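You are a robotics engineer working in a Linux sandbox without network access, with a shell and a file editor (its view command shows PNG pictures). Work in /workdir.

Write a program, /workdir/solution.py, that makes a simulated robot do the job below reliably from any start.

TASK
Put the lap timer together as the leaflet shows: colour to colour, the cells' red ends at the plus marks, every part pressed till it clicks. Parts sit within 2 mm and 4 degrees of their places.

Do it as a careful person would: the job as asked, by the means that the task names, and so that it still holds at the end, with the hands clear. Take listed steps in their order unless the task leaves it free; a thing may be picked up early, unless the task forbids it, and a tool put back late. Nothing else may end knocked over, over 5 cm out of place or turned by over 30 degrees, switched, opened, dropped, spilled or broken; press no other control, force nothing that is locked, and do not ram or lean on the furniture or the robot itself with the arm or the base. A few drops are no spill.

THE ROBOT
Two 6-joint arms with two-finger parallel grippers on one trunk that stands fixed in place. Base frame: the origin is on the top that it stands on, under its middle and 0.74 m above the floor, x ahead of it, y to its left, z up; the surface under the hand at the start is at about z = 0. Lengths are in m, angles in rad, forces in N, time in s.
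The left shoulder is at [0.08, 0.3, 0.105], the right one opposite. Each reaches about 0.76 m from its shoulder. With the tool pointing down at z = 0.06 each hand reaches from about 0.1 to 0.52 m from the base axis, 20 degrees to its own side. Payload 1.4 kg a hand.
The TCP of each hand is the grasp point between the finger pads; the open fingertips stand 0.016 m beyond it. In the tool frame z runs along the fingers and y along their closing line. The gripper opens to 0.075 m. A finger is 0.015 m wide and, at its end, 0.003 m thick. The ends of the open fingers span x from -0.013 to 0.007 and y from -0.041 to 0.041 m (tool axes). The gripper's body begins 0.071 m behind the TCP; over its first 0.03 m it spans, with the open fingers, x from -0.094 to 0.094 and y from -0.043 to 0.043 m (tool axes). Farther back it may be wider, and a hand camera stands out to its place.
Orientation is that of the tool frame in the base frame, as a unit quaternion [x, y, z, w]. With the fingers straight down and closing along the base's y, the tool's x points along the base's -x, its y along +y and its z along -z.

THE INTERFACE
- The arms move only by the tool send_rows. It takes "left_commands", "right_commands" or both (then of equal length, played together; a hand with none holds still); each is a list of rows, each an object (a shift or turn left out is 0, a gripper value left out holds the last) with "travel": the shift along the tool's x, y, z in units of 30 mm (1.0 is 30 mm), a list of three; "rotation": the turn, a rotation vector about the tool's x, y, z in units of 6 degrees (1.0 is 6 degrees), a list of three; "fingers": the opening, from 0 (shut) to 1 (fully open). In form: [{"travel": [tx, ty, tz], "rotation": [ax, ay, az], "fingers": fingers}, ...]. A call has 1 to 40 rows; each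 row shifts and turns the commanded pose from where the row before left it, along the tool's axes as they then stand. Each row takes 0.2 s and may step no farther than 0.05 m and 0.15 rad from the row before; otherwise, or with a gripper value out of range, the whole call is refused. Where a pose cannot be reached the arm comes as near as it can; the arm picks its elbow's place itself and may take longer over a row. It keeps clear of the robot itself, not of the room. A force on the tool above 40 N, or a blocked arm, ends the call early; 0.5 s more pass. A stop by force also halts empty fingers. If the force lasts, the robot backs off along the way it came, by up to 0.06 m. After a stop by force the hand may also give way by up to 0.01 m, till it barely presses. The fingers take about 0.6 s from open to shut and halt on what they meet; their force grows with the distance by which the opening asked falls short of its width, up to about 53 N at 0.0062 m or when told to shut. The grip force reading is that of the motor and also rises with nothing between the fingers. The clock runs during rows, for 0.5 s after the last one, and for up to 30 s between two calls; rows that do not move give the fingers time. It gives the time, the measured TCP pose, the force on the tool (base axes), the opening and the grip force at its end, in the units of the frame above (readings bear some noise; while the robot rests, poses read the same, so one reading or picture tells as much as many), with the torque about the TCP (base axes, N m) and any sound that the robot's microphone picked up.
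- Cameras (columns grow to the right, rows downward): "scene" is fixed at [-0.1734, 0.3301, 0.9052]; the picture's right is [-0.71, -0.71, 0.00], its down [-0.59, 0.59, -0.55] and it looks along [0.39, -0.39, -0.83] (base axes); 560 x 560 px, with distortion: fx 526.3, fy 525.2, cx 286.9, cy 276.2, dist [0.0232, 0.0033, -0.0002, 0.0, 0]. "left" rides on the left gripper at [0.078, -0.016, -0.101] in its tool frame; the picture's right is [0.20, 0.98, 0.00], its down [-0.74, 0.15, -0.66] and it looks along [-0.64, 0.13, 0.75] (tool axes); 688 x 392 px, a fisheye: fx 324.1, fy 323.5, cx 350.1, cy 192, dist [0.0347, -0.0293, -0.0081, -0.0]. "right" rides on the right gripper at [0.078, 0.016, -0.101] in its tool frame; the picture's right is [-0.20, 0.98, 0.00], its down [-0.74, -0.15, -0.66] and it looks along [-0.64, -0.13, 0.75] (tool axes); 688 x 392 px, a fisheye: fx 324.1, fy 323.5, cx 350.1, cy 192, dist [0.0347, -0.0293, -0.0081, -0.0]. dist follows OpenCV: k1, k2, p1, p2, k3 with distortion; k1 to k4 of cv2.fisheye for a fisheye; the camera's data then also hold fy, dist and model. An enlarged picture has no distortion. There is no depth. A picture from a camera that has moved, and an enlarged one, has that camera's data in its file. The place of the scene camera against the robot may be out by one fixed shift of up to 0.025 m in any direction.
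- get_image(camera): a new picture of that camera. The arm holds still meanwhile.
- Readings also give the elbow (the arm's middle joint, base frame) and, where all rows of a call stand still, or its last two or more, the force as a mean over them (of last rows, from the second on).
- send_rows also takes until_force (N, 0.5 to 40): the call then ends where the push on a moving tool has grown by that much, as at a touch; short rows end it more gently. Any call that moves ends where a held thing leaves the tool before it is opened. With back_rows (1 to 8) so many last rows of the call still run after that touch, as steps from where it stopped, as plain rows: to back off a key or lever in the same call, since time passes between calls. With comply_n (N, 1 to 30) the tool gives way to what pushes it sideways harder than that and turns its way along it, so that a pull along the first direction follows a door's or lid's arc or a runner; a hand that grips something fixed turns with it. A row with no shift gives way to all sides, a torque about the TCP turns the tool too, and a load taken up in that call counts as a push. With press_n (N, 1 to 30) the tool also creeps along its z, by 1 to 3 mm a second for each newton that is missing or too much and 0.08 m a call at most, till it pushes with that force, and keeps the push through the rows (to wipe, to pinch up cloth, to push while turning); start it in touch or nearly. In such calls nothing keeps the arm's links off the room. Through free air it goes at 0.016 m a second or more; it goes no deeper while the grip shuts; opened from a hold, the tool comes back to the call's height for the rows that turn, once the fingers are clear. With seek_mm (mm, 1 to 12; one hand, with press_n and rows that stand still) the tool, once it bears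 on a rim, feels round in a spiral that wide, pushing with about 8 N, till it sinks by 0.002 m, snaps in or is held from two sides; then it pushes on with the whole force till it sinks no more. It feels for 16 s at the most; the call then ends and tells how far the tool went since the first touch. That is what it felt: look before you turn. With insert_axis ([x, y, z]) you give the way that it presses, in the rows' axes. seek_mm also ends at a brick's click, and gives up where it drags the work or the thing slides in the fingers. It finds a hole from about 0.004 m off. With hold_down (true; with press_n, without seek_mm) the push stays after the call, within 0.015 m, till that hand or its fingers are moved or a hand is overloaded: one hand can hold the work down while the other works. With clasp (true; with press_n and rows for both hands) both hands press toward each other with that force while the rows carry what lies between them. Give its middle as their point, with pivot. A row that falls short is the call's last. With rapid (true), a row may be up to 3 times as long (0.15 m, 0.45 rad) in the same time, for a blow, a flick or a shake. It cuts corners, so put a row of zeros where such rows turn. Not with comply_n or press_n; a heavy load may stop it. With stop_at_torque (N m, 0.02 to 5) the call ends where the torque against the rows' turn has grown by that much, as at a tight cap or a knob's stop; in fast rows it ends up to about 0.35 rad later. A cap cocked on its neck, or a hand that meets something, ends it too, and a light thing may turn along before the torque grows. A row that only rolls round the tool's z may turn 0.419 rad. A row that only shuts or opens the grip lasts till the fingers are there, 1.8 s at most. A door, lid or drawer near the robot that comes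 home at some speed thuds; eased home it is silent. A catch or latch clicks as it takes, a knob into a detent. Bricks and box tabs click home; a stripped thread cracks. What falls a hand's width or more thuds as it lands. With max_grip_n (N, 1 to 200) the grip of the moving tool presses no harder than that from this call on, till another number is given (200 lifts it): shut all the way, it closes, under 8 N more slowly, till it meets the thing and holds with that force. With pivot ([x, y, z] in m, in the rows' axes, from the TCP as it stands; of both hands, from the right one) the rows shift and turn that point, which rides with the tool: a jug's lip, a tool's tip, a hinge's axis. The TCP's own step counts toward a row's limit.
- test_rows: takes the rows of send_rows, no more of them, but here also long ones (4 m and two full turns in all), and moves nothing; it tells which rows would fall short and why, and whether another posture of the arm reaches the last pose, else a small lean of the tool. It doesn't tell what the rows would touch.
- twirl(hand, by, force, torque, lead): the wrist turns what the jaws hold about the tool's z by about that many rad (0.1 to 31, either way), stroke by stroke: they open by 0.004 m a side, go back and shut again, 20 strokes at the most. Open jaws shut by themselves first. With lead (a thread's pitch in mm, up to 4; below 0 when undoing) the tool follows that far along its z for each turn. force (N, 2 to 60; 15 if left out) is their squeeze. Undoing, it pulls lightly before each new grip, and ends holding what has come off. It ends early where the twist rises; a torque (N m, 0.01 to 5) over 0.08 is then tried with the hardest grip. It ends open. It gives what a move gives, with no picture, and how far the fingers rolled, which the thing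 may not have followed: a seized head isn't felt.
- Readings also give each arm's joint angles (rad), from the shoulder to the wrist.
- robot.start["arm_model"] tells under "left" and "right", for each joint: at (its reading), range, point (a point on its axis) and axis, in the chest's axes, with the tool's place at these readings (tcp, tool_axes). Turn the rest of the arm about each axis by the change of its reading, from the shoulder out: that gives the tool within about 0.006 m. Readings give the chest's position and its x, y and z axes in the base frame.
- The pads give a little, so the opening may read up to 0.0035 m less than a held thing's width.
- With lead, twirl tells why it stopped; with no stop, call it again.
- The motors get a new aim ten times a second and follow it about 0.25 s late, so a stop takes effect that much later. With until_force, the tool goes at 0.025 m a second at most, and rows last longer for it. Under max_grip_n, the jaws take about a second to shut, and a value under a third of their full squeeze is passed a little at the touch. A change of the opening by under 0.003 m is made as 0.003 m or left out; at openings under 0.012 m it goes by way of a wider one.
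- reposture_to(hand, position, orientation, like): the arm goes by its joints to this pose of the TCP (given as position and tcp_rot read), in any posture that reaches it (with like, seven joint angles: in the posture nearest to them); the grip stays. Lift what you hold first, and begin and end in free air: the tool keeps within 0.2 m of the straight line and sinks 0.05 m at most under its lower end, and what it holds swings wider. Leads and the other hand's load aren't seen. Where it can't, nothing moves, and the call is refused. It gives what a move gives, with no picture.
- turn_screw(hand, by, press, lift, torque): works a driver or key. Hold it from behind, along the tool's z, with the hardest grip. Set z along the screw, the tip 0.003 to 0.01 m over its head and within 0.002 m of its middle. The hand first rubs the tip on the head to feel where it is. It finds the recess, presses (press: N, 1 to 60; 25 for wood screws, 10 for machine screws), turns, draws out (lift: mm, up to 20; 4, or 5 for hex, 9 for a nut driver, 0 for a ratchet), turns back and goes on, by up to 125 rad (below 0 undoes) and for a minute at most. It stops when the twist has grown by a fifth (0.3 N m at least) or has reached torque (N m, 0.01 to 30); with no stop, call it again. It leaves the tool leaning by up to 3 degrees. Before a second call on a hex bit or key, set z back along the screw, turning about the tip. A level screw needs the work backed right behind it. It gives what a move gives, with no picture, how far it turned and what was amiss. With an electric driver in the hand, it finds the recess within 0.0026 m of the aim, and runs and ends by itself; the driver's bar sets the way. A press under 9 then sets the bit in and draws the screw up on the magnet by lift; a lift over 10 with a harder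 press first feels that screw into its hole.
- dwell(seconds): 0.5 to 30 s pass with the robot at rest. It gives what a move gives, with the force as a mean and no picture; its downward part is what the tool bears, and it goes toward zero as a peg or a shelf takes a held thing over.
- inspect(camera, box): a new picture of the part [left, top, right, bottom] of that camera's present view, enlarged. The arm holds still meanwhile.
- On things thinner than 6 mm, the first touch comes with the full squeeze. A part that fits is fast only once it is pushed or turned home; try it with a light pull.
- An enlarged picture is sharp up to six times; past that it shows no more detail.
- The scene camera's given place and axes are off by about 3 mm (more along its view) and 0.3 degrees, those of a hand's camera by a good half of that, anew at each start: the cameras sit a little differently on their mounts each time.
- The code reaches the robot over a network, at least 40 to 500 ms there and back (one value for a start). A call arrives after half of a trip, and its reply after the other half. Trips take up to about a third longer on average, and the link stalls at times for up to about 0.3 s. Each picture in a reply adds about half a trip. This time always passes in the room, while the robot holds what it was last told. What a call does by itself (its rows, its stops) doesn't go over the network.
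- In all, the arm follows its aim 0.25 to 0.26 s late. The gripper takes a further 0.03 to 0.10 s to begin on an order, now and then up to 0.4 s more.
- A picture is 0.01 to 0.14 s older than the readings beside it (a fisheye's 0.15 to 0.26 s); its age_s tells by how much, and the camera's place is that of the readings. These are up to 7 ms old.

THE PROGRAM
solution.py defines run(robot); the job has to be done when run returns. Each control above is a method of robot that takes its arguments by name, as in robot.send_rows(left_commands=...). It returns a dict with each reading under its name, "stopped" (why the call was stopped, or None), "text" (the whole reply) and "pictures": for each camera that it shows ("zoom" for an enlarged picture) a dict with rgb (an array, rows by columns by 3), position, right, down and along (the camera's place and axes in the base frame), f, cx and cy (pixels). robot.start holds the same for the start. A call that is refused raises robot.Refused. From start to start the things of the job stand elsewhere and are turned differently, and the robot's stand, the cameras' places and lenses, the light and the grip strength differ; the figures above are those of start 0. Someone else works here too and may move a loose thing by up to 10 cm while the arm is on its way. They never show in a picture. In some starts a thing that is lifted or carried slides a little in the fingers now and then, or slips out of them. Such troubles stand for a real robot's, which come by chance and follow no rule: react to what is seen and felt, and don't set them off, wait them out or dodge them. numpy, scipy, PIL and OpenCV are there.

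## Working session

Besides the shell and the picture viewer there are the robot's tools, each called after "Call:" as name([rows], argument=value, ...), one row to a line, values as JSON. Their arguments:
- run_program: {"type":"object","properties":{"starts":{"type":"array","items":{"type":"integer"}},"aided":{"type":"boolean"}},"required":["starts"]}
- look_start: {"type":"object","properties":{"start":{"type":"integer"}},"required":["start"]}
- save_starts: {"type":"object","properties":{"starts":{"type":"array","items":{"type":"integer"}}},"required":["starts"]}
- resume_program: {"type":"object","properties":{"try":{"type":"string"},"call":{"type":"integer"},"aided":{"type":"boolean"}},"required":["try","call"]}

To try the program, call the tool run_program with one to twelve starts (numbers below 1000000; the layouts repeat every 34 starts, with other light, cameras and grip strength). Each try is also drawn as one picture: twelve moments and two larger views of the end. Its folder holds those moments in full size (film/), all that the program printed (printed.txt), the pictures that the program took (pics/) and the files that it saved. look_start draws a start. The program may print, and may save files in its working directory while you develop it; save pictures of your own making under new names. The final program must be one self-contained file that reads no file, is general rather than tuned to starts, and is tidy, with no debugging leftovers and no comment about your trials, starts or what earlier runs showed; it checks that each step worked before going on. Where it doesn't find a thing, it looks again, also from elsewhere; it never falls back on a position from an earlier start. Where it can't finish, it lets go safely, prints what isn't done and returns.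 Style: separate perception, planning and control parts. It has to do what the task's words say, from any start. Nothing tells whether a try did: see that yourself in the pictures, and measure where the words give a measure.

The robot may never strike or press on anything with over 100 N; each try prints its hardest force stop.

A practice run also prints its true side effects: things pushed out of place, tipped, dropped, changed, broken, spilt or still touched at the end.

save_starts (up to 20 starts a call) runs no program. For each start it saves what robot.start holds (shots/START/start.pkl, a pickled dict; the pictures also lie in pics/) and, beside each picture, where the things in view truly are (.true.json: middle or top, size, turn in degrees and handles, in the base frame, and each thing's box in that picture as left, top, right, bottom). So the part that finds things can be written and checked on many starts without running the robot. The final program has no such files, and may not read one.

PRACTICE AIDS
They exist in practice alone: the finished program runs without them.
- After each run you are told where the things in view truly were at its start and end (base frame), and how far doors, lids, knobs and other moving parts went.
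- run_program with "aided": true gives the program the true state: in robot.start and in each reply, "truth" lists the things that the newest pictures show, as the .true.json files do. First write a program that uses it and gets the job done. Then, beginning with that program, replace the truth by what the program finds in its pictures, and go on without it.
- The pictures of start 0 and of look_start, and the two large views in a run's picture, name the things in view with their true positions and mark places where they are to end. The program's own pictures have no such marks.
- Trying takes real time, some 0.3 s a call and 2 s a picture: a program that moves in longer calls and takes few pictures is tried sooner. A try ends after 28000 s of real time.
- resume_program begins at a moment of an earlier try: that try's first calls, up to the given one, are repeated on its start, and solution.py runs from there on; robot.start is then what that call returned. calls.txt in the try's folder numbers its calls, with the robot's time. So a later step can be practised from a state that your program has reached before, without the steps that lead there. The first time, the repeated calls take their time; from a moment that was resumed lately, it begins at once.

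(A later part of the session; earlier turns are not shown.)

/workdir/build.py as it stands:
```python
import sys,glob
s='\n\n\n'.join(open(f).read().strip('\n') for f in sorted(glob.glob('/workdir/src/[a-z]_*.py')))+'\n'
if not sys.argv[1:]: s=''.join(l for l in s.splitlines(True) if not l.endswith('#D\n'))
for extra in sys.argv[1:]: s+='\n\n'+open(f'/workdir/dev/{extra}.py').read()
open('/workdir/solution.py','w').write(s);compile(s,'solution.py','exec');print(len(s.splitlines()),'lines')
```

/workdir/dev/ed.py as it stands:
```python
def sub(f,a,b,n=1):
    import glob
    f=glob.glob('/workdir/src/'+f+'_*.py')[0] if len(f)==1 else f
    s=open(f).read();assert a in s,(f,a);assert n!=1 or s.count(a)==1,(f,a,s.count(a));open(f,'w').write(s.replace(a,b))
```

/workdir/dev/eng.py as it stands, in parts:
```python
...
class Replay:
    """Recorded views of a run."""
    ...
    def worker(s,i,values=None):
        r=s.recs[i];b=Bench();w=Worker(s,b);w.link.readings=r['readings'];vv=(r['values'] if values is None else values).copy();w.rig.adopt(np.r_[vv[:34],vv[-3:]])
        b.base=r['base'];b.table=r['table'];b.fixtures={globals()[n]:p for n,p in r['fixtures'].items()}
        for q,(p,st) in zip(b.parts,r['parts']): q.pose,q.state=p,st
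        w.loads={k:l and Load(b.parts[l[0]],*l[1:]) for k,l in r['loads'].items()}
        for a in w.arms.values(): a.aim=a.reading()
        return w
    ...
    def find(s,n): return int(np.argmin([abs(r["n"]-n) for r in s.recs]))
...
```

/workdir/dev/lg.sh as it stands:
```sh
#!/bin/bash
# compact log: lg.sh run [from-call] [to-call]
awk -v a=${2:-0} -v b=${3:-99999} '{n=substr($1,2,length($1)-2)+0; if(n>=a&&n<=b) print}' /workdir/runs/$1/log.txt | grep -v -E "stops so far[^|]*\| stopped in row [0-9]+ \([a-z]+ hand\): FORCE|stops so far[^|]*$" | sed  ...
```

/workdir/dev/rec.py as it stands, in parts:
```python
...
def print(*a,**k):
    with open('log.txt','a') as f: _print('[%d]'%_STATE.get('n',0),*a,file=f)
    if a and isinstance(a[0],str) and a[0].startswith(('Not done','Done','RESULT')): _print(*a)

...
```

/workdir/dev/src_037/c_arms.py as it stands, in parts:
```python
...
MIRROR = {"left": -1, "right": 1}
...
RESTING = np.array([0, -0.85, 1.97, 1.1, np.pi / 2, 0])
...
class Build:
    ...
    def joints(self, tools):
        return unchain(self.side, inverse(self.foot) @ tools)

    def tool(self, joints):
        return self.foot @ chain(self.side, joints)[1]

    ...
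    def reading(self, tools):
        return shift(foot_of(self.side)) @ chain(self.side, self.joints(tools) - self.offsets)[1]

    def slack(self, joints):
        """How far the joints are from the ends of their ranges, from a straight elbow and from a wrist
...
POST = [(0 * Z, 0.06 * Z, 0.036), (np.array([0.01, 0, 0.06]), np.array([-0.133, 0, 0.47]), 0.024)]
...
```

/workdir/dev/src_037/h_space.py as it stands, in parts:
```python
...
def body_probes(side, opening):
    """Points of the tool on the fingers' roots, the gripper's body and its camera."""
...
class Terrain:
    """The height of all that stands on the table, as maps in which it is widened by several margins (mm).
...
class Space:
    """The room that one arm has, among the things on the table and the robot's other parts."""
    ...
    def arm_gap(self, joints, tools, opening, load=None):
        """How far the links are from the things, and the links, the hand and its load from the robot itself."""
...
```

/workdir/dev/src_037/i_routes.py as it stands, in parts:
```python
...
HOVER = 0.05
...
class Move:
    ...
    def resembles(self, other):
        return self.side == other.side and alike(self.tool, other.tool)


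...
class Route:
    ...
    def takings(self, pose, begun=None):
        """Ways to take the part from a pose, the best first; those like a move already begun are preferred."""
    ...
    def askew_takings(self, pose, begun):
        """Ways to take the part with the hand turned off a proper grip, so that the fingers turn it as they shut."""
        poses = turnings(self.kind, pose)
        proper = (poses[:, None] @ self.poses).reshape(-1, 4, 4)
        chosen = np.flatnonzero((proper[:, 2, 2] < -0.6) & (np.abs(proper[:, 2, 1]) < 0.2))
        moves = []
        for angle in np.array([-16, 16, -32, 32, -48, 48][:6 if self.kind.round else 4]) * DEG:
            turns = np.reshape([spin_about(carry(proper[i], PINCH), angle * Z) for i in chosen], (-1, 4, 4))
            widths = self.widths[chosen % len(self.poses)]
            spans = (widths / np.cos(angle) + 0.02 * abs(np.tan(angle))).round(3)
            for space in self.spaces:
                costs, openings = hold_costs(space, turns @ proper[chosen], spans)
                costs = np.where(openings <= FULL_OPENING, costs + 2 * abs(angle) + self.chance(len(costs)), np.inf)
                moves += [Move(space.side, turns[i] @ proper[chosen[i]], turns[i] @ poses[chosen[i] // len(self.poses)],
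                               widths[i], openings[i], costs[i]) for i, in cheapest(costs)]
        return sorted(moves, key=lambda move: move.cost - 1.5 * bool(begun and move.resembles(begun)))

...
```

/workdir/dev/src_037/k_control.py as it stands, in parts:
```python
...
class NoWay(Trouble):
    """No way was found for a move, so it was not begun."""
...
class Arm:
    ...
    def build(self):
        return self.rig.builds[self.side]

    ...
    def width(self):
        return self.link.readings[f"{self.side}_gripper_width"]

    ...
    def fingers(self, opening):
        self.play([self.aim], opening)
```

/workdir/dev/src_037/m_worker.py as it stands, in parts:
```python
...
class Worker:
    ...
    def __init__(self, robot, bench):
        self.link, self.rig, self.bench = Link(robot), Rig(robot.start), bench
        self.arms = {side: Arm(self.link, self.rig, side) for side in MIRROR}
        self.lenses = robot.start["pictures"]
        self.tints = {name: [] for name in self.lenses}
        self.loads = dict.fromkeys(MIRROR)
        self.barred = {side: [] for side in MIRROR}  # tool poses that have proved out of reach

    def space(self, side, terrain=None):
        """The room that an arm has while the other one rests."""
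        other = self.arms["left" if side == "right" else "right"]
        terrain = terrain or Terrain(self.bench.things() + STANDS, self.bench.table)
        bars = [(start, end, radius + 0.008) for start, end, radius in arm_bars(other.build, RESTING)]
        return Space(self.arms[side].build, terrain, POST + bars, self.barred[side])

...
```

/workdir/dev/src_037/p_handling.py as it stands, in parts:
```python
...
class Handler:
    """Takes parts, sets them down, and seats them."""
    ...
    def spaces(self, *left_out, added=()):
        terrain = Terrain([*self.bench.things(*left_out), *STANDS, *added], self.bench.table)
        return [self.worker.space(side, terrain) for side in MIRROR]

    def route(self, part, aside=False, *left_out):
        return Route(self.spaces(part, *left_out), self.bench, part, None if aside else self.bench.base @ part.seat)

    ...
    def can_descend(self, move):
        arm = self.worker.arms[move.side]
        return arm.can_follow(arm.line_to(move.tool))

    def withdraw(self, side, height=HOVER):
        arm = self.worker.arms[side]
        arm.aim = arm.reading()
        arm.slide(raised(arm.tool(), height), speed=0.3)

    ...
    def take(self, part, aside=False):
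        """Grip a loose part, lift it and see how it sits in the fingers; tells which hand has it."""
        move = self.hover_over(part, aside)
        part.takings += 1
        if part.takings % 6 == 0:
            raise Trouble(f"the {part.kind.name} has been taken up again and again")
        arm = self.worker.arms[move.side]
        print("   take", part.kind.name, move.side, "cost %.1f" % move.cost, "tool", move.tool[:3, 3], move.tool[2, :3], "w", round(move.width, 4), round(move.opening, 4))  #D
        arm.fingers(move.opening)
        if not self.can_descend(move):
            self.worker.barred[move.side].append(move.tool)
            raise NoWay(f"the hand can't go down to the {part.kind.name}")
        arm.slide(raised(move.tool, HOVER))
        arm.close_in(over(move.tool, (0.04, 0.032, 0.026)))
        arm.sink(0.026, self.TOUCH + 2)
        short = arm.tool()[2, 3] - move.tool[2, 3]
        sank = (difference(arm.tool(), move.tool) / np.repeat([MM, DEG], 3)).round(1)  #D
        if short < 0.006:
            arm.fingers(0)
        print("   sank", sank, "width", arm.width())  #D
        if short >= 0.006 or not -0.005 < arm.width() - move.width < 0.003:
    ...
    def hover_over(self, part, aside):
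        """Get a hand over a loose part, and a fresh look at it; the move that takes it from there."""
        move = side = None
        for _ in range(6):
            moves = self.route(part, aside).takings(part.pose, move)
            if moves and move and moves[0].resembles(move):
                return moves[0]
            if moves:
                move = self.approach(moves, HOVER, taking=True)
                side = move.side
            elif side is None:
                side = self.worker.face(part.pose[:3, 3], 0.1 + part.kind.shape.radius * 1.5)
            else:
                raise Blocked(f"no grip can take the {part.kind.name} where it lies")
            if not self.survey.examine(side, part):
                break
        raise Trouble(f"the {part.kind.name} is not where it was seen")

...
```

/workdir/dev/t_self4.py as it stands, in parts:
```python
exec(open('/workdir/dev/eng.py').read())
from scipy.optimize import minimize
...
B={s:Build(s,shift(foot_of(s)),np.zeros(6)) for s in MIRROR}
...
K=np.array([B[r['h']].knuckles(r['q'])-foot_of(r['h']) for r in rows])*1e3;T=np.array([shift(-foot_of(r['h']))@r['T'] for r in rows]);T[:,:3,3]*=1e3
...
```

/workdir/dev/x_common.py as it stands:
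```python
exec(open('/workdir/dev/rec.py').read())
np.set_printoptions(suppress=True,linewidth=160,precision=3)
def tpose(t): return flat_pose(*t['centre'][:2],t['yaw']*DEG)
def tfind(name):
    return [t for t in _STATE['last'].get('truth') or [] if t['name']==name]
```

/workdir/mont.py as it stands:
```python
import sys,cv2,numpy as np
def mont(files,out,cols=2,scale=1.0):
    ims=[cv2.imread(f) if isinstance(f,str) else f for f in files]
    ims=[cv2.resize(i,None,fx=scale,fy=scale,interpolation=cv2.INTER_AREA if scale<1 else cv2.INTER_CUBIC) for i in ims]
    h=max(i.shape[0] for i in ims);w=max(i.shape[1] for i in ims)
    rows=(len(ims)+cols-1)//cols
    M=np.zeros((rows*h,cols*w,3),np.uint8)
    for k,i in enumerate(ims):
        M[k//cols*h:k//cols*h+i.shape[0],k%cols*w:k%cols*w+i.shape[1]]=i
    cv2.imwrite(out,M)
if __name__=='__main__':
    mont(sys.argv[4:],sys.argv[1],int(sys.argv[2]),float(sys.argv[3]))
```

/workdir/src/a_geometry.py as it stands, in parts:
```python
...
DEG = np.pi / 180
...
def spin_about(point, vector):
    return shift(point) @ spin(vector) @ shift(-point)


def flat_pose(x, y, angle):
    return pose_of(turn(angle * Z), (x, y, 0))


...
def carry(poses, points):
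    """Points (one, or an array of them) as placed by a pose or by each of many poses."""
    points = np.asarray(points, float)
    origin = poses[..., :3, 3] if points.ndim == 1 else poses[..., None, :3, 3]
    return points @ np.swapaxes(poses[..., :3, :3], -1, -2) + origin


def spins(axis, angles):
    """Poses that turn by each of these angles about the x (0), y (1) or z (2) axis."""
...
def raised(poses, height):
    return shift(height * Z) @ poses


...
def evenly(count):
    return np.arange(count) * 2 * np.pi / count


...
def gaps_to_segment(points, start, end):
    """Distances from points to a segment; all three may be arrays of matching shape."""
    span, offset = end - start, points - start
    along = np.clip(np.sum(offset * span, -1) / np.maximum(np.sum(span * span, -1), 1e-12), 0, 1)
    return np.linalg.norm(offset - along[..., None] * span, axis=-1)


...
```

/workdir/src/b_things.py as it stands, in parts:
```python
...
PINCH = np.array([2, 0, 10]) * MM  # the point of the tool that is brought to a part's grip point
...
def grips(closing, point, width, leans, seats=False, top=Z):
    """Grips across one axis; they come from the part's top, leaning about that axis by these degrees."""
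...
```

View /workdir/v/sc.png

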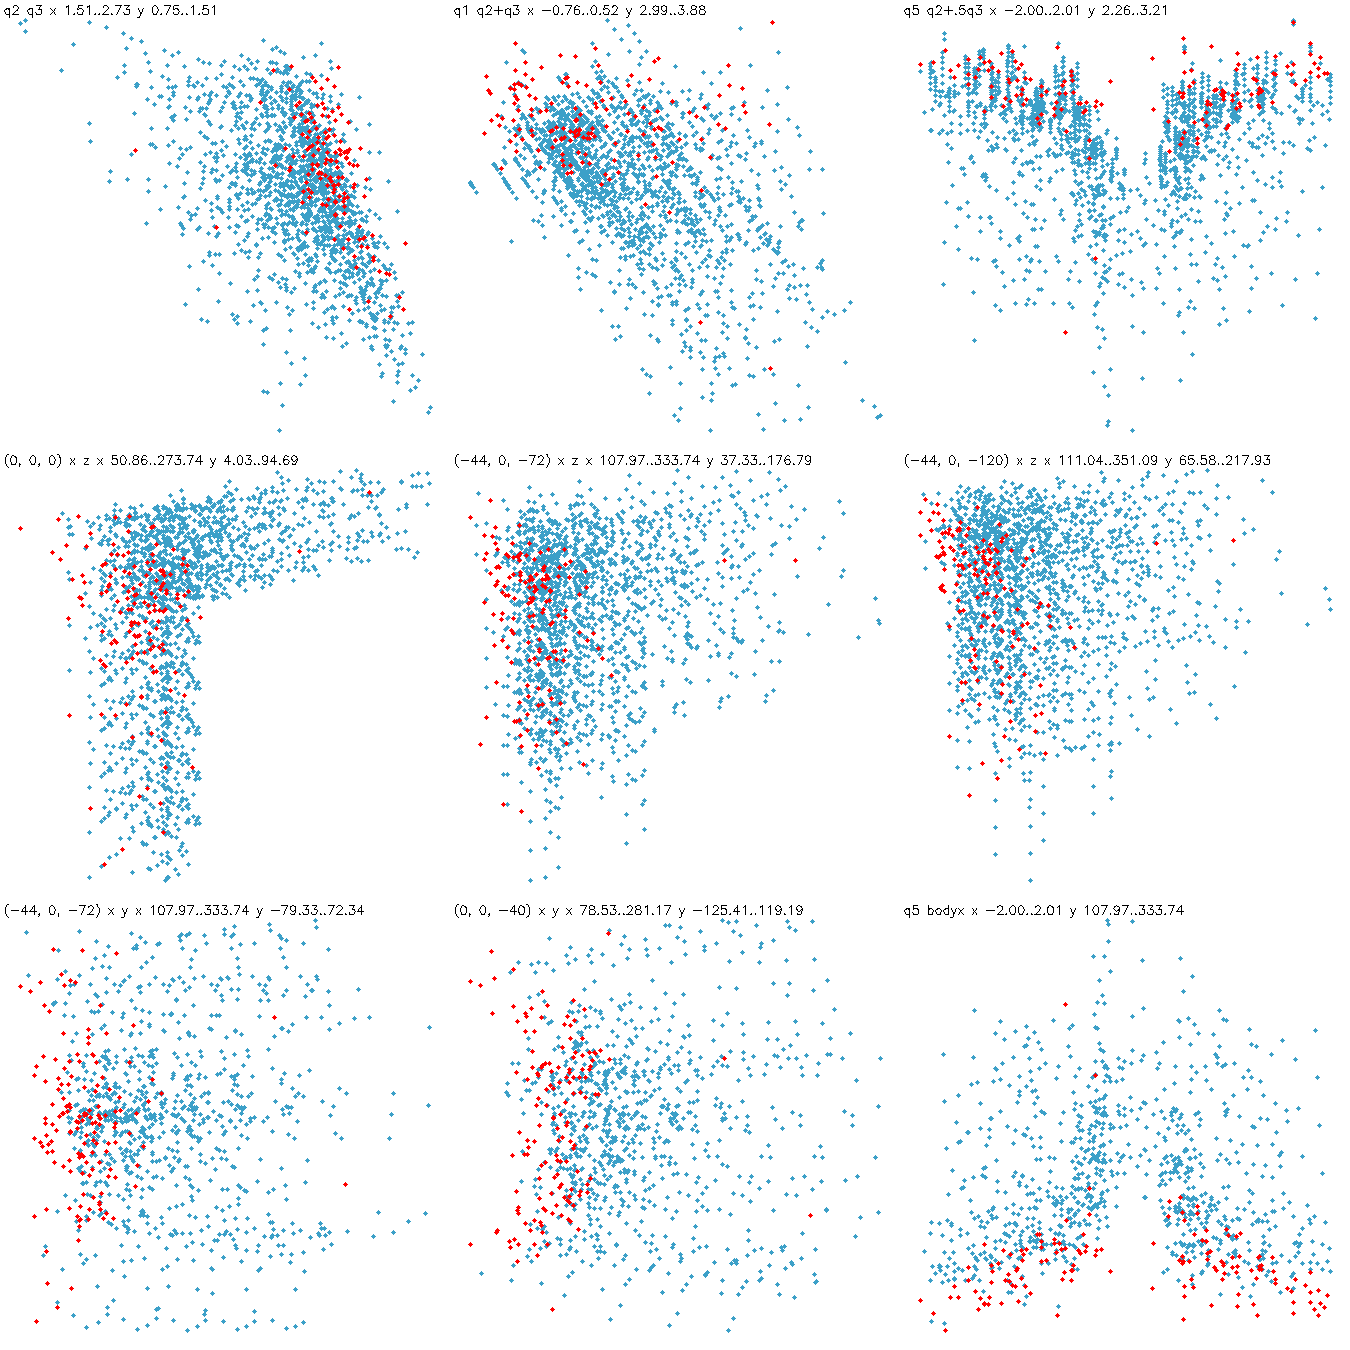

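```bash
cd /workdir; cat > dev/t_self6.py <<'E'
exec(open('/workdir/dev/t_self4.py').read().split('grid=')[0])
from scipy.optimize import minimize
ter=Terrain([],np.array([[-1,-1.],[1,1]]));ter.maps[50][:]=-1
bins=[-99,-20,-10,-5,0,5,10,15,20,30,40,99];print(bins)
for op in (.075,):
    g=np.zeros(len(rows))
    for h in MIRROR:
        m=S==MIRROR[h];g[m]=Space(B[h],ter,POST,[]).arm_gap(Q[m],B[h].tool(Q[m]),op)*1e3
    for o in (15,25): print(op,o);print(np.histogram(g[~bad&(half==o)],bins)[0]);print(np.histogram(g[bad&(half==o)],bins)[0])
# free fit
p0=np.array([(0,32,5,12),(-15,35,-25,29),(-78,40,-72,31),(-5,40,-72,26),(-10,45,-45,20),(89,0,-112,25),(-44,0,-110,42)],float)
o0=np.array([46,42,0,0.,105,0])
sw=spins(2,S*Q[:,0])[:,:3,0]
def gap(p):
    b=p[:-6].reshape(-1,4);o=p[-6:];P=np.concatenate([b[:,:3],b[:,:3]*[1,-1,1]]);R=np.r_[b[:,3],b[:,3]]
    H=np.einsum('nij,bj->nbi',T[:,:3,:3],P)+T[:,None,:3,3]
    d=np.maximum(np.abs(H)-[37,104,4],0)
    top=(o[3]*sw+[0,0,o[4]])[:,None]
    return np.stack([gaps_to_segment(H,(o[5]*sw)[:,None],top)-o[0],gaps_to_segment(H,K[:,:1],K[:,1:2])-o[1],np.linalg.norm(d,axis=-1)-o[2]],-1)-R[None,:,None]
x0=np.r_[p0.ravel(),o0]
def loss(p):
    G=gap(p).reshape(len(T),-1);g=-2*np.log(np.exp(-G/2).sum(1));z=np.where(bad,g,-g)/2.5
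    return np.sum(np.log1p(np.logaddexp(0,z)))+np.sum(((p-x0)/15)**2)/2
r=minimize(loss,x0,method='L-BFGS-B',options=dict(maxiter=40,eps=1e-3));print(loss(x0),r.fun);print(r.x[:-6].reshape(-1,4).round(),r.x[-6:].round())
G=gap(r.x).reshape(len(T),-1);g=G.min(1);print(np.histogram(g[~bad],bins)[0]);print(np.histogram(g[bad],bins)[0])
from collections import Counter
print(Counter((int(i//3%7),int(i%3)) for i in G.argmin(1)[bad]))
E
time python dev/t_self6.py
```

```text
[-99, -20, -10, -5, 0, 5, 10, 15, 20, 30, 40, 99]
0.075 15
[  0   0  11  53 107 133 149 118 143  83 127]
[ 6 27 28 30 19 22 14  4  4  2  0]
0.075 25
[  0   2  34  67 123 176 154 103 132 138 142]
[ 4 37 36 34 22 16 13  5  4  2  0]
847.8274659065264 417.2759601254474
[[   0.   39.   40.    9.]
 [ -10.   39.  -27.   31.]
 [ -60.   39.  -61.   39.]
 [ -10.   47.  -75.   25.]
 [  -0.   57.  -47.   22.]
 [  92.   -0. -102.    2.]
 [ -44.   -0. -110.   42.]] [ 45.  32.  -4.   6. 103.  -4.]
[  0   0   0  14  91 265 320 233 327 234 410]
[ 1 38 39 52 56 31 42 22 19  9  6]
Counter({(4, 0): 136, (0, 2): 45, (4, 1): 38, (5, 1): 26, (2, 0): 22, (2, 1): 18, (1, 0): 14, (5, 0): 10, (0, 0): 8, (1, 1): 6, (3, 0): 3, (1, 2): 2, (4, 2): 1})
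real	0m48.915s
user	0m52.309s
sys	0m0.314s
```

```bash
cd /workdir; cat > dev/k11.py <<'E'
exec(open('/workdir/dev/eng.py').read())
np.set_printoptions(precision=2,suppress=True,linewidth=160)
R=Replay('038_start194');i=R.find(240);w=R.worker(i);w.loads=dict.fromkeys(MIRROR)
for p in w.bench.parts:
    if p.state=='held': p.state='loose'
h=Handler(w,None);p=w.bench.parts[3];print(p.kind.name,p.pose,p.state)
for rest in p.kind.rests[1:3]:
  for ang in evenly(36):
    pose=flat_pose(.150,.281,ang)@rest
    if pose[0,2]<-.97 and pose[1,2]>-.05:
        p.pose=pose;p.state='loose';print(pose[:3,:3].T)
        t=time.time();M=h.route(p).takings(pose);print(time.time()-t)
        for m in M:
            sp=w.space(m.side);print(m.side,'%.1f'%m.cost,m.width,round(m.opening,3),m.tool[:3,0],m.tool[:3,2],'gap',round(1e3*sp.arm_gap(sp.build.joints(m.tool[None]),m.tool[None],round(m.opening,3))[0]))
        break
E
python dev/k11.py
```

```text
blue receiver [[-0.    1.    0.    0.18]
 [-0.   -0.    1.    0.21]
 [ 1.    0.    0.    0.01]
 [ 0.    0.    0.    1.  ]] loose
[[ 0.  0.  1.]
 [ 0.  1.  0.]
 [-1.  0.  0.]]
3.6445155143737793
left 7.0 0.022 0.036 [0.   0.94 0.34] [-0.    0.34 -0.94] gap 21
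left 7.1 0.022 0.036 [ 0. -1.  0.] [-0. -0. -1.] gap 4
left 7.1 0.022 0.036 [-0.  1. -0.] [-0. -0. -1.] gap 7
left 7.4 0.022 0.036 [ 0.   -0.94  0.34] [-0.   -0.34 -0.94] gap 3
left 7.6 0.022 0.036 [-0.    0.94 -0.34] [-0.   -0.34 -0.94] gap -1
[[-0.    0.   -1.  ]
 [-0.17 -0.98  0.  ]
 [-0.98  0.17  0.  ]]
3.2626383304595947
left 7.1 0.022 0.036 [-0.16 -0.93  0.34] [-0.06 -0.34 -0.94] gap 11
left 7.1 0.022 0.036 [-0.17 -0.98 -0.  ] [-0.  0. -1.] gap 3
left 7.3 0.022 0.036 [0.17 0.98 0.  ] [-0.  0. -1.] gap 2
left 7.4 0.022 0.036 [ 0.16  0.93 -0.34] [-0.06 -0.34 -0.94] gap 5
left 7.7 0.022 0.036 [-0.16 -0.93 -0.34] [ 0.06  0.34 -0.94] gap 3
```

```bash
cd /workdir; cat >> dev/k11.py <<'E'
print('right arm')
sp=h.spaces(p)[1];print(sp.side,w.arms['left'].build.tool(RESTING)[:3].round(2))
for g in grips(Z,(0,-9,11),22,range(-150,151,10),top=Y):
    T=(p.pose@g.pose)[None]
    if T[0,2,2]<-.4 and T[0,1,2]>0:
        J=sp.build.joints(T);Jh=sp.build.joints(raised(T,HOVER))
        print(T[0,:3,0],T[0,:3,2],'slack',sp.build.slack(J),sp.build.slack(Jh),'gap',sp.arm_gap(J,T,.032)*1e3,sp.arm_gap(Jh,raised(T,HOVER),.032)*1e3,'body',1e3*sp.terrain.gap(carry(T,body_probes('right',.032)),8))
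E
python dev/k11.py | sed -n '/right arm/,$p'
```

```text
right arm
right [[-0.59 -0.    0.8   0.23]
 [ 0.    1.    0.    0.3 ]
 [-0.8   0.   -0.59  0.26]]
[-0.09 -0.49 -0.87] [ 0.15  0.85 -0.5 ] slack [1.07] [1.14] gap [-5.57] [-1.19] body [-25.2]
[0.09 0.49 0.87] [ 0.15  0.85 -0.5 ] slack [-1.07] [-1.07] gap [-4.84] [6.44] body [-103.37]
[-0.11 -0.63 -0.77] [ 0.13  0.75 -0.64] slack [1.1] [0.99] gap [-9.51] [-5.91] body [0.23]
[0.11 0.63 0.77] [ 0.13  0.75 -0.64] slack [-1.07] [-1.07] gap [8.89] [5.58] body [-72.69]
[-0.13 -0.75 -0.64] [ 0.11  0.63 -0.77] slack [0.77] [0.61] gap [-9.41] [-29.63] body [25.99]
[0.13 0.75 0.64] [ 0.11  0.63 -0.77] slack [-1.07] [-1.07] gap [7.68] [4.3] body [-54.47]
[-0.15 -0.85 -0.5 ] [ 0.09  0.49 -0.87] slack [0.18] [-1.] gap [-8.85] [nan] body [48.2]
[0.15 0.85 0.5 ] [ 0.09  0.49 -0.87] slack [-1.07] [-1.07] gap [6.18] [2.69] body [-36.14]
[-0.16 -0.93 -0.34] [ 0.06  0.34 -0.94] slack [-1.] [-1.] gap [nan] [nan] body [52.77]
[0.16 0.93 0.34] [ 0.06  0.34 -0.94] slack [-1.07] [-1.07] gap [2.7] [-7.64] body [-18.26]
[-0.17 -0.97 -0.17] [ 0.03  0.17 -0.98] slack [-1.] [-1.] gap [nan] [nan] body [56.07]
[0.17 0.97 0.17] [ 0.03  0.17 -0.98] slack [-1.07] [-1.] gap [-2.02] [nan] body [-4.01]
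[-0.17 -0.98 -0.  ] [-0.  0. -1.] slack [-1.] [-1.] gap [nan] [nan] body [58.]
[0.17 0.98 0.  ] [-0.  0. -1.] slack [-1.] [-1.] gap [nan] [nan] body [14.]/workdir/src/h_space.py:85: RuntimeWarning: invalid value encountered in cast
  return np.clip(((points[..., :2] - self.CORNER) / self.CELL + 0.5).astype(np.int32), 0, self.CELLS - 1)
```

```bash
cd /workdir; python - <<'E'
exec(open('/workdir/dev/ed.py').read())
sub('m','''        self.barred = {side: [] for side in MIRROR}  # tool poses that have proved out of reach
''','''        self.barred = {side: [] for side in MIRROR}  # tool poses that are not to be tried again for now
        self.refused = {side: [] for side in MIRROR}  # and those to which the robot will not go down
''')
sub('m','POST + bars, self.barred[side])','POST + bars, self.barred[side] + self.refused[side])')
sub('p','''        arm.fingers(move.opening)
        if not self.can_descend(move):
            self.worker.barred[move.side].append(move.tool)
            raise NoWay(f"the hand can't go down to the {part.kind.name}")
        arm.slide''','''        arm.slide''')
sub('p','''        for _ in range(6):
            moves = self.route(part, aside).takings(part.pose, move)
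            if moves and move and moves[0].resembles(move):
                return moves[0]
''','''        for _ in range(12):
            moves = self.route(part, aside).takings(part.pose, move)
            if moves and move and moves[0].resembles(move):
                self.worker.arms[side].fingers(moves[0].opening)
                if self.can_descend(moves[0]):
                    return moves[0]
                print("   refused", side, moves[0].tool[:3, 0], moves[0].tool[:3, 2])  #D
                self.worker.refused[side].append(moves[0].tool)
                continue
''')
sub('p','''"""Get a hand over a loose part, and a fresh look at it; the move that takes it from there."""''','''"""Get a hand over a loose part, look at it afresh and set the fingers; the move that takes it from there."""''')
sub('i','''        for angle in np.array([-16, 16, -32, 32, -48, 48][:6 if self.kind.round else 4]) * DEG:
            turns = np.reshape([spin_about(carry(proper[i], PINCH), angle * Z) for i in chosen], (-1, 4, 4))
''','''        yaws = (-16, 16, -32, 32, -48, 48)[:6 if self.kind.round else 4]
        for yaw, roll in np.array([(0, -16), (0, 16), *((yaw, 0) for yaw in yaws)]) * DEG:
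            turns = np.reshape([raised(spin_about(carry(tool, PINCH), yaw * Z + roll * tool[:3, 0]), 0.014 * abs(roll))
                                for tool in proper[chosen]], (-1, 4, 4))
            angle = yaw + roll
''')
E
grep -n "def raised" -A3 src/a_geometry.py; cat dev/x_common.py | grep -n "def restore" -B22 -A16; ls runs/038_start194/ck | sort -n | head -12 | tr '\n' ' '; W=150 dev/lg.sh 038_start194 100 330 | grep -E "==|found|examine" | head -30
```

```text
83:def raised(poses, height):
84-    return shift(height * Z) @ poses
85-
86-
90.pkl 103.pkl 109.pkl 124.pkl 139.pkl 160.pkl 166.pkl 180.pkl 186.pkl 200.pkl 216.pkl 230.pkl [103] == green receiver held t 256 cpu 89
[109] == green receiver loose t 270 cpu 92
[114] examine green receiver [816, 814, 814, 816, 611, 613, 612] q0.96 f0.91 [-2. -0.7 0.7 0.4 -0.6 3.1]
[124] == green receiver held t 289 cpu 95
[139] == yellow receiver loose t 315 cpu 98
[143] examine yellow receiver [1124, 1125, 1123, 849, 848, 764, 1122] q0.95 f0.99 [3.4 -0. -0.2 0.3 1. 0.7]
[146] examine yellow receiver [1056, 1057, 1056, 591, 687, 451, 686] q0.91 f0.98 [-1.1 -1.3 -0.5 0.1 1.4 0.]
[149] examine yellow receiver [1145, 1131, 1144, 923, 923, 1148, 802] q0.94 f0.98 [0.7 -1.3 -1.7 -0.2 -2.7 -0.2]
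[160] == yellow receiver held t 358 cpu 114
[166] == yellow receiver loose t 374 cpu 117
[170] examine yellow receiver [966, 962, 966, 616, 588, 610, 1008] q0.96 f0.98 [-0.9 2. -2.2 1.6 -1.6 -0.5]
[180] == yellow receiver held t 397 cpu 125
[186] == yellow receiver loose t 411 cpu 128
[190] examine yellow receiver [864, 868, 515, 540, 689, 614, 328] q0.98 f0.95 [-3.1 -0.1 -1.2 1.8 0.6 0.8]
[200] == yellow receiver held t 430 cpu 131
[216] == blue receiver loose t 451 cpu 134
[220] examine blue receiver [905, 906, 971, 239, 637, 573, 302] q0.85 f0.96 [0.7 0.9 -2.4 -1.3 -0.2 0.9]
[230] == blue receiver held t 475 cpu 143
[236] == blue receiver loose t 490 cpu 146
[240] examine blue receiver [878, 878, 878, 220, 879, 166, 588] q0.95 f0.92 [-1.9 -0.8 -1.5 -0.2 0.6 -0.4]
[250] == blue receiver held t 518 cpu 155
[256] == blue receiver loose t 534 cpu 158
[260] examine blue receiver [766, 759, 383, 362, 511, 509, 260] q0.96 f0.91 [1. 1.4 -1.9 -0.6 0.3 0.6]
[270] == blue receiver held t 553 cpu 162
[283] == red receiver loose t 572 cpu 164
[287] examine red receiver [1046, 1049, 1050, 1047, 609, 588, 593] q1.00 f0.99 [0.7 0.8 -0.5 -0.6 -1.8 -0.9]
[297] == red receiver held t 596 cpu 172
[303] == red receiver loose t 613 cpu 175
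[307] examine red receiver [806, 809, 681, 652, 804, 680, 650] q0.95 f0.92 [0.5 -5.3 -1.2 -0.4 0. -0.8]
[317] == red receiver held t 630 cpu 178
```

```bash
cd /workdir; python - <<'E'
s=open('/workdir/dev/k11.py').read().split("print('right arm')")[0]
s=s.replace("        t=time.time();M=h.route(p).takings(pose)","        t=time.time();w.refused['left']=[];w.refused['left']=[m.tool for m in h.route(p).takings(pose)];M=h.route(p).takings(pose)")
open('/workdir/dev/k12.py','w').write(s)
E
python dev/k12.py
```

```text
blue receiver [[-0.    1.    0.    0.18]
 [-0.   -0.    1.    0.21]
 [ 1.    0.    0.    0.01]
 [ 0.    0.    0.    1.  ]] loose
[[ 0.  0.  1.]
 [ 0.  1.  0.]
 [-1.  0.  0.]]
3.800551414489746
left 0.6 0.022 0.043 [-0.  1. -0.] [-0.28 -0.   -0.96] gap 21
left 0.8 0.022 0.043 [ 0. -1.  0.] [-0.28 -0.   -0.96] gap 12
left 0.8 0.022 0.043 [-0.    0.94 -0.34] [-0.28 -0.33 -0.9 ] gap 16
left 0.8 0.034 0.055 [-0.9  -0.26  0.34] [-0.33 -0.09 -0.94] gap 13
left 0.8 0.022 0.043 [0.   0.94 0.34] [-0.28  0.33 -0.9 ] gap 28
left 0.8 0.034 0.055 [-0.83 -0.24  0.5 ] [-0.48 -0.14 -0.87] gap 19
left 0.8 0.034 0.055 [-0.95 -0.27  0.17] [-0.17 -0.05 -0.98] gap 7
left 0.8 0.022 0.043 [-0.28  0.96 -0.  ] [-0. -0. -1.] gap 8
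left 0.9 0.034 0.055 [-0.98  0.    0.17] [-0.17  0.28 -0.95] gap 10
left 0.9 0.034 0.055 [-0.96 -0.28  0.  ] [ 0.  0. -1.] gap 4
left 0.9 0.022 0.043 [-0.26  0.9   0.34] [-0.09  0.33 -0.94] gap 13
left 0.9 0.022 0.043 [-0.26 -0.9   0.34] [-0.09 -0.33 -0.94] gap 8
left 1.0 0.034 0.055 [-1.  0.  0.] [ 0.    0.28 -0.96] gap 3
left 1.1 0.022 0.043 [-0.28 -0.96  0.  ] [-0. -0. -1.] gap 1
left 1.1 0.022 0.043 [ 0.   -0.94  0.34] [-0.28 -0.33 -0.9 ] gap 12
left 1.1 0.034 0.067 [-0.84 -0.52  0.17] [-0.15 -0.09 -0.98] gap 20
left 1.2 0.034 0.067 [-0.8  -0.5   0.34] [-0.29 -0.18 -0.94] gap 28
left 1.2 0.022 0.043 [ 0.26  0.9  -0.34] [-0.09 -0.33 -0.94] gap 2
left 1.3 0.022 0.052 [-0.5  -0.8   0.34] [-0.18 -0.29 -0.94] gap 15
left 1.3 0.022 0.043 [-0.26 -0.9  -0.34] [ 0.09  0.33 -0.94] gap 2
left 1.4 0.034 0.067 [-0.85 -0.53  0.  ] [ 0.  0. -1.] gap 7
left 1.5 0.022 0.043 [ 0.28  0.96 -0.  ] [-0. -0. -1.] gap 1
left 1.6 0.022 0.052 [-0.53 -0.85  0.  ] [-0. -0. -1.] gap 0
left 1.7 0.022 0.052 [-0.5   0.8   0.34] [-0.18  0.29 -0.94] gap 0
left 1.8 0.034 0.067 [-0.73 -0.46  0.5 ] [-0.42 -0.26 -0.87] gap 29
[[-0.    0.   -1.  ]
 [-0.17 -0.98  0.  ]
 [-0.98  0.17  0.  ]]
3.4419326782226562
left 0.7 0.022 0.043 [-0.41 -0.84  0.34] [-0.15 -0.31 -0.94] gap 19
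left 0.7 0.022 0.043 [-0.17 -0.98 -0.  ] [-0.27  0.05 -0.96] gap 15
left 0.7 0.022 0.043 [0.17 0.98 0.  ] [-0.27  0.05 -0.96] gap 13
left 0.7 0.022 0.043 [-0.1   0.93  0.34] [-0.04  0.34 -0.94] gap 15
left 0.9 0.022 0.043 [-0.16 -0.93  0.34] [-0.33 -0.28 -0.9 ] gap 19
left 0.9 0.022 0.043 [0.16 0.93 0.34] [-0.21  0.37 -0.9 ] gap 17
left 1.0 0.022 0.043 [-0.44 -0.9  -0.  ] [-0.  0. -1.] gap 3
left 1.0 0.022 0.043 [-0.1   0.99  0.  ] [-0.  0. -1.] gap 1
left 1.2 0.034 0.055 [-0.93 -0.1   0.34] [-0.34 -0.04 -0.94] gap 5
left 1.2 0.034 0.067 [-0.91 -0.37  0.17] [-0.16 -0.07 -0.98] gap 16
left 1.2 0.022 0.052 [-0.63 -0.7   0.34] [-0.23 -0.25 -0.94] gap 26
left 1.2 0.034 0.067 [-0.87 -0.35  0.34] [-0.32 -0.13 -0.94] gap 20
left 1.3 0.034 0.067 [-0.93 -0.37  0.  ] [ 0.  0. -1.] gap 13
left 1.4 0.034 0.067 [-0.8  -0.32  0.5 ] [-0.46 -0.19 -0.87] gap 24
left 1.4 0.022 0.052 [-0.35  0.87  0.34] [-0.13  0.32 -0.94] gap 14
left 1.5 0.022 0.052 [-0.67 -0.74 -0.  ] [-0.  0. -1.] gap 4
left 1.5 0.022 0.052 [-0.37  0.93  0.  ] [-0.  0. -1.] gap 2
```

```bash
cd /workdir; grep -n "restore" -A12 dev/x_common.py | head -40; sed -n 205,212p runs/037_start194/calls.txt; cat > dev/opts.py <<'E'
STOP=lambda job,part: part.kind.name=='red receiver' and job.bench.parts[3].state=='seated' or job.worker.link.readings['time_s']>900
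RESUME='/workdir/runs/038_start194/ck/216.pkl'
def PATCH(job):
    job.worker.refused={s:[] for s in MIRROR}
    for a in job.worker.arms.values(): a.aim=a.reading();a.opening=a.width()
    job.bench.parts[0].troubles=8
E
python build.py x_common xj
```

```text
205 445.9 s send_rows
206 448.3 s send_rows
207 451.9 s test_rows
208 455.7 s send_rows
209 456.8 s send_rows
210 456.9 s inspect
211 462.5 s send_rows
212 462.8 s test_rows
2724 lines
```

```bash
cd /workdir; grep -n "restore\|checkpoint" dev/*.py | head; grep -n "def restore" -B16 -A12 solution.py | cut -c1-220
```

```text
dev/ckl.py:1:# load a checkpoint offline: job=ck(run,n)
dev/rec.py:40:def checkpoint(job,robot):
dev/rec.py:46:def restore(path,robot):
dev/xj.py:3:    checkpoint(self,self.worker.link.robot);_STATE['tag']=part.kind.name+' '+part.state
dev/xj.py:20:        if RESUME: job=restore(RESUME,robot);PATCH(job)
```

```bash
cd /workdir; python build.py rec xj; sed -n 30,60p dev/rec.py | cut -c1-240; head -c 600 dev/x_common.py; echo; diff <(tail -n 95 runs/038_start194/solution.py) <(tail -n 95 solution.py) | head -20 | cut -c1-200
```

```text
2768 lines
Worker.view=_rec_view
def save_start(robot):
    _pk.dump({k:v for k,v in robot.start.items()},open('start.pkl','wb'))

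_NAMED={}
def _named():
    if not _NAMED:
        for n in('BASE','LEAFLET','PEG_BLOCK','CELL_REST'): _NAMED[n]=globals()[n]
        for k in SMALL_KINDS+[LID]: _NAMED[k.name]=k;_NAMED[k.name+' shape']=k.shape
    return _NAMED
def checkpoint(job,robot):
    ids={id(v):k for k,v in _named().items()};ids[id(robot)]='robot'
    class P(_pk.Pickler):
        def persistent_id(s,o): return ids.get(id(o)) or ('class:'+o.__name__ if isinstance(o,type) and globals().get(o.__name__) is o and o.__module__==Bench.__module__ else None)
    _os.makedirs('ck',exist_ok=True)
    with open('ck/%d.pkl'%_STATE['n'],'wb') as f: P(f).dump((job,_pk.load(open('start.pkl','rb'))))
def restore(path,robot):
    class U(_pk.Unpickler):
        def persistent_load(s,k): return robot if k=='robot' else globals()[k[6:]] if k.startswith('class:') else _named()[k]
    job,start=U(open(path,'rb')).load();_pk.dump(start,open('start.pkl','wb'));_STATE['n']=int(_os.path.basename(path)[:-4]);return job
exec(open('/workdir/dev/rec.py').read())
np.set_printoptions(suppress=True,linewidth=160,precision=3)
def tpose(t): return flat_pose(*t['centre'][:2],t['yaw']*DEG)
def tfind(name):
    return [t for t in _STATE['last'].get('truth') or [] if t['name']==name]

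1,44d0
<                 if -1 in self.worker.link.catches[mark:]:
<                     self.handler.secure(part)
<             self.handler.secure()
< 
<     def fit(self, part):
<         """Work on a part till it is seated, or lies loose after some troubles."""
<         limit = part.troubles + 4
<         for tools in self.worker.barred.values():
<             tools.clear()
<         while part.state != "seated" and (part.troubles < limit or part.state != "loose"):
<             try:
<                 self.advance(part)
<             except SETBACKS as trouble:
<                 print("Trouble:", trouble if isinstance(trouble, Trouble) else __import__("traceback").format_exc()[-900:])  #D
<                 part.troubles += 1
<                 with contextlib.suppress(*SETBACKS):
<                     self.handler.recover()
<                 if part.troubles >= self.PATIENCE:
<                     raise
```

```bash
cd /workdir; sed -i 's/^def PATCH(job):/def PATCH(job):\n    job.worker.link.readings=job.worker.link.robot.start/' dev/opts.py; python build.py x_common xj; cat dev/opts.py
```

```text
2724 lines
STOP=lambda job,part: part.kind.name=='red receiver' and job.bench.parts[3].state=='seated' or job.worker.link.readings['time_s']>900
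RESUME='/workdir/runs/038_start194/ck/216.pkl'
def PATCH(job):
    job.worker.link.readings=job.worker.link.robot.start
    job.worker.refused={s:[] for s in MIRROR}
    for a in job.worker.arms.values(): a.aim=a.reading();a.opening=a.width()
    job.bench.parts[0].troubles=8
```

Call:
resume_program(try="037_start194", call=211)

```text
start 194: the program ran to its end; ended at 670 s after 105 calls; force stops 0; side effects: none; picture: runs/040_start194/film.png
truly, at the start (base frame, m): red receiver middle [0.221, 0.416, 0.011], turned -34.0 degrees; yellow receiver middle [0.453, 0.056, 0.011], turned -37.0 degrees; green receiver middle [0.48, 0.482, 0.011], turned -118.0 degrees; blue receiver middle [0.189, 0.248, 0.011], turned 152.0 degrees; purple cell middle [0.125, 0.046, 0.009], turned 99.0 degrees; purple cell middle [0.152, -0.043, 0.009], turned 100.0 degrees; processor module middle [0.192, -0.247, 0.014], turned -141.0 degrees; grey timer lid middle [0.394, -0.258, 0.024], turned 64.0 degrees; red stub aerial middle [0.284, 0.4, 0.008], turned -154.0 degrees; yellow stub aerial middle [0.447, 0.373, 0.008], turned 101.0 degrees; green stub aerial middle [0.397, 0.17, 0.008], turned -65.0 degrees; orange menu knob middle [0.073, -0.129, 0.008], turned 68.0 degrees; peg block middle [0.38, 0.385, 0.011], turned -90.0 degrees; timer base middle [0.3, 0.13, 0.016], turned -90.0 degrees; leaflet middle [0.609, 0.17, 0.133], turned -90.0 degrees; cell rest middle [0.257, -0.06, 0.004], turned -90.0 degrees
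truly, at the end (base frame, m): red receiver middle [0.221, 0.416, 0.011], turned -34.0 degrees; yellow receiver middle [0.334, 0.154, 0.037], turned -90.0 degrees; green receiver middle [0.334, 0.106, 0.037], turned -90.0 degrees; blue receiver middle [0.334, 0.058, 0.037], turned -90.0 degrees; purple cell middle [0.125, 0.046, 0.009], turned 99.0 degrees; purple cell middle [0.152, -0.043, 0.009], turned 100.0 degrees; processor module middle [0.192, -0.247, 0.014], turned -141.0 degrees; grey timer lid middle [0.394, -0.258, 0.024], turned 64.0 degrees; red stub aerial middle [0.284, 0.4, 0.008], turned -154.0 degrees; yellow stub aerial middle [0.447, 0.373, 0.008], turned 101.0 degrees; green stub aerial middle [0.397, 0.17, 0.008], turned -65.0 degrees; blue stub aerial middle [0.162, 0.166, 0.008], turned 148.0 degrees; orange menu knob middle [0.073, -0.129, 0.008], turned 68.0 degrees; timer base middle [0.3, 0.13, 0.016], turned -90.0 degrees; cell rest middle [0.257, -0.06, 0.004], turned -90.0 degrees; leaflet middle [0.609, 0.17, 0.133], turned -90.0 degrees
RESULT ['red receiver', 'cell', 'cell', 'processor', 'lid', 'red aerial', 'yellow aerial', 'green aerial', 'blue aerial', 'knob'] troubles 9 cpu 79
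```

```bash
cd /workdir; W=170 dev/lg.sh 040_start194 | head -70
```

```text
[216] == blue receiver loose t 462 cpu 3
[220] examine blue receiver [-949, -953, 662, 364, 515, 659, 296] q0.72 f0.93 [-50.8 19.4 7.4 -54.6 80.7 -61.6]
[224] examine blue receiver [145, 143, 997, 704, 982, 659, 658] q1.00 f0.97 [13.2 15.1 -9.2 59.6 -78.8 68.8]
[227] examine blue receiver [830, 639, 833, 835, 533, 539, 293] q0.84 f0.92 [-1.3 0.3 -3. -0.9 1. 0.2]
[229] test_rows: left hand would fall short: row 4.. (row 4: the arm would meet the robot's body; short by 0.004 m and 0.0 rad; no clear posture reaches the last pose fro
[229] refused left [-0.149 -0.922 0.358] [-0.11 -0.344 -0.932]
[231] send_rows: left hand out of reach, approached as far as the arm can: row 6 (row 6: the arm would meet the robot's body; short by 0.001 m and 0.052 rad)
[231] Trouble: the left arm was stopped: a pose was out of reach
[231] == blue receiver loose t 498 cpu 26
[234] examine blue receiver [1037, 1038, 1037, 365, 1000, 574, 662] q0.94 f0.96 [-0.2 1.8 -2.7 -0.1 -0.2 0.4]
[236] test_rows: left hand would fall short: row 2.. (row 2: the arm would meet the robot's body; short by 0.005 m and 0.0 rad; no clear posture reaches the last pose fro
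[236] refused left [-0.17 -0.985 0.018] [-0.049 -0.01 -0.999]
[239] examine blue receiver [941, 941, 961, 466, 952, 724, 522] q0.83 f0.96 [0.2 2. -1.9 0.6 -1.5 0.1]
[241] test_rows: left hand would fall short: row 4.. (row 4: the arm would meet the robot's body; short by 0.004 m and 0.0 rad; no clear posture reaches the last pose fro
[241] refused left [-0.166 -0.926 -0.338] [0.036 0.337 -0.941]
[242] test_rows: left hand would fall short: row 40 (row 40: the arm would meet the robot's body; short by 0.005 m and 0.017 rad; no clear posture reaches the last pose f
[243] test_rows: left hand would fall short: row 40 (row 40: the arm would meet the robot's body; short by 0.004 m and 0.017 rad; no clear posture reaches the last pose f
[244] test_rows: left hand would fall short: row 40 (row 40: the arm would meet the robot's body; short by 0.007 m and 0.035 rad; no clear posture reaches the last pose f
[245] test_rows: left hand would fall short: row 40 (row 40: the arm would meet the robot's body; short by 0.005 m and 0.035 rad; no clear posture reaches the last pose f
[246] test_rows: left hand would fall short: row 40 (row 40: the arm would meet the robot's body; short by 0.005 m and 0.017 rad; no clear posture reaches the last pose f
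[250] examine blue receiver [1063, 1063, 1059, 536, 1064, 127, 693] q0.95 f0.96 [0.9 -0.4 -1.1 -0.9 -2.2 -0.1]
[252] test_rows: left hand would fall short: row 5.. (row 5: the arm would meet the robot's body; short by 0.005 m and 0.0 rad; no clear posture reaches the last pose fro
[252] refused left [0.17 0.985 -0.013] [0.014 -0.016 -1.]
[256] examine blue receiver [1085, 1084, 1087, 516, 1086, 668, 666] q0.97 f0.96 [-1.3 -0.8 -2. 0.3 1.6 -0.6]
[258] take blue receiver left cost 1.1 tool [0.16 0.269 0.025] [-0.013 -0.288 -0.958] w 0.022 0.043
[264] sank [-0.2 0.3 -0.3 -0. 0.1 -0.1] width 0.0209
[266] in hand 970 681 q0.93 f0.96 [1.1 -0.6 2.1 -0.1 6.9 0.4]
[266] == blue receiver held t 561 cpu 57
[270] set down left cost 7.1 tool [0.199 0.33 0.025] [-0.12 -0.009 -0.993] up [1. 0. 0.]
[273] == blue receiver loose t 582 cpu 61
[277] examine blue receiver [1027, 1027] q0.99 f0.98 [-4.6 -0.8 -1.1 -0.3 -1. 0.2]
[279] take blue receiver left cost 4.7 tool [0.202 0.319 0.019] [0.484 -0.006 -0.875] w 0.034 0.048
[285] sank [-0.1 0.1 -0.1 0.1 -0.1 -0.1] width 0.0332
[287] in hand 940 792 q0.89 f0.97 [-1.3 0.6 -1. -0.4 1.8 -0.1]
[287] == blue receiver held t 605 cpu 69
[290] set down left cost 4.0 tool [0.208 0.324 0.022] [-0.643 0. -0.766] up [0. 0. 1.]
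[293] == blue receiver loose t 621 cpu 73
[297] examine blue receiver [843, 825, 651, 650, 843, 649, 648] q0.96 f0.92 [-3.8 3. -2.1 -0.1 -0.5 -0.1]
[299] take blue receiver left cost 0.3 tool [0.206 0.324 0.028] [0.006 -0.006 -1.] w 0.034 0.048
[305] sank [-0.1 0.8 0.4 -0.1 -0.3 -0.] width 0.033
[307] in hand 807 807 q0.87 f0.93 [-0.5 0.9 1.1 -0. -0.3 0.2]
[307] == blue receiver held t 645 cpu 77
[311] seat blue receiver left cost 0.1 tool [0.333 0.057 0.045] [0.004 -0.003 -1.] w 0.034 0.048
[312] in hand 739 726 q0.85 f0.92 [0.5 -1.4 1.1 0.7 0.9 0.3]
[313] timer 0.69 748 [-0.4 -1.4 -0.3 -0.6 -0. -0.2] [0.07 0.09 0.23 0.17 0.14 0.06]
[313] off by [-1.8 1.3 -1.5 1.2 0.9 0.]
[317] above [-0.2 0.6 8.2 -0.3 -0.1 0.1]
[318] touch [0.5 0. 0.2 -0.4 -0.4 0.1] False
[319] send_rows: heard: snap
[319] press 12 [0.4 -0.3 -2.6 -0.5 -0.6 -0.] True
[321] == red receiver loose t 670 cpu 79
[321] RESULT ['red receiver', 'cell', 'cell', 'processor', 'lid', 'red aerial', 'yellow aerial', 'green aerial', 'blue aerial', 'knob'] troubles 9 cpu 79
```

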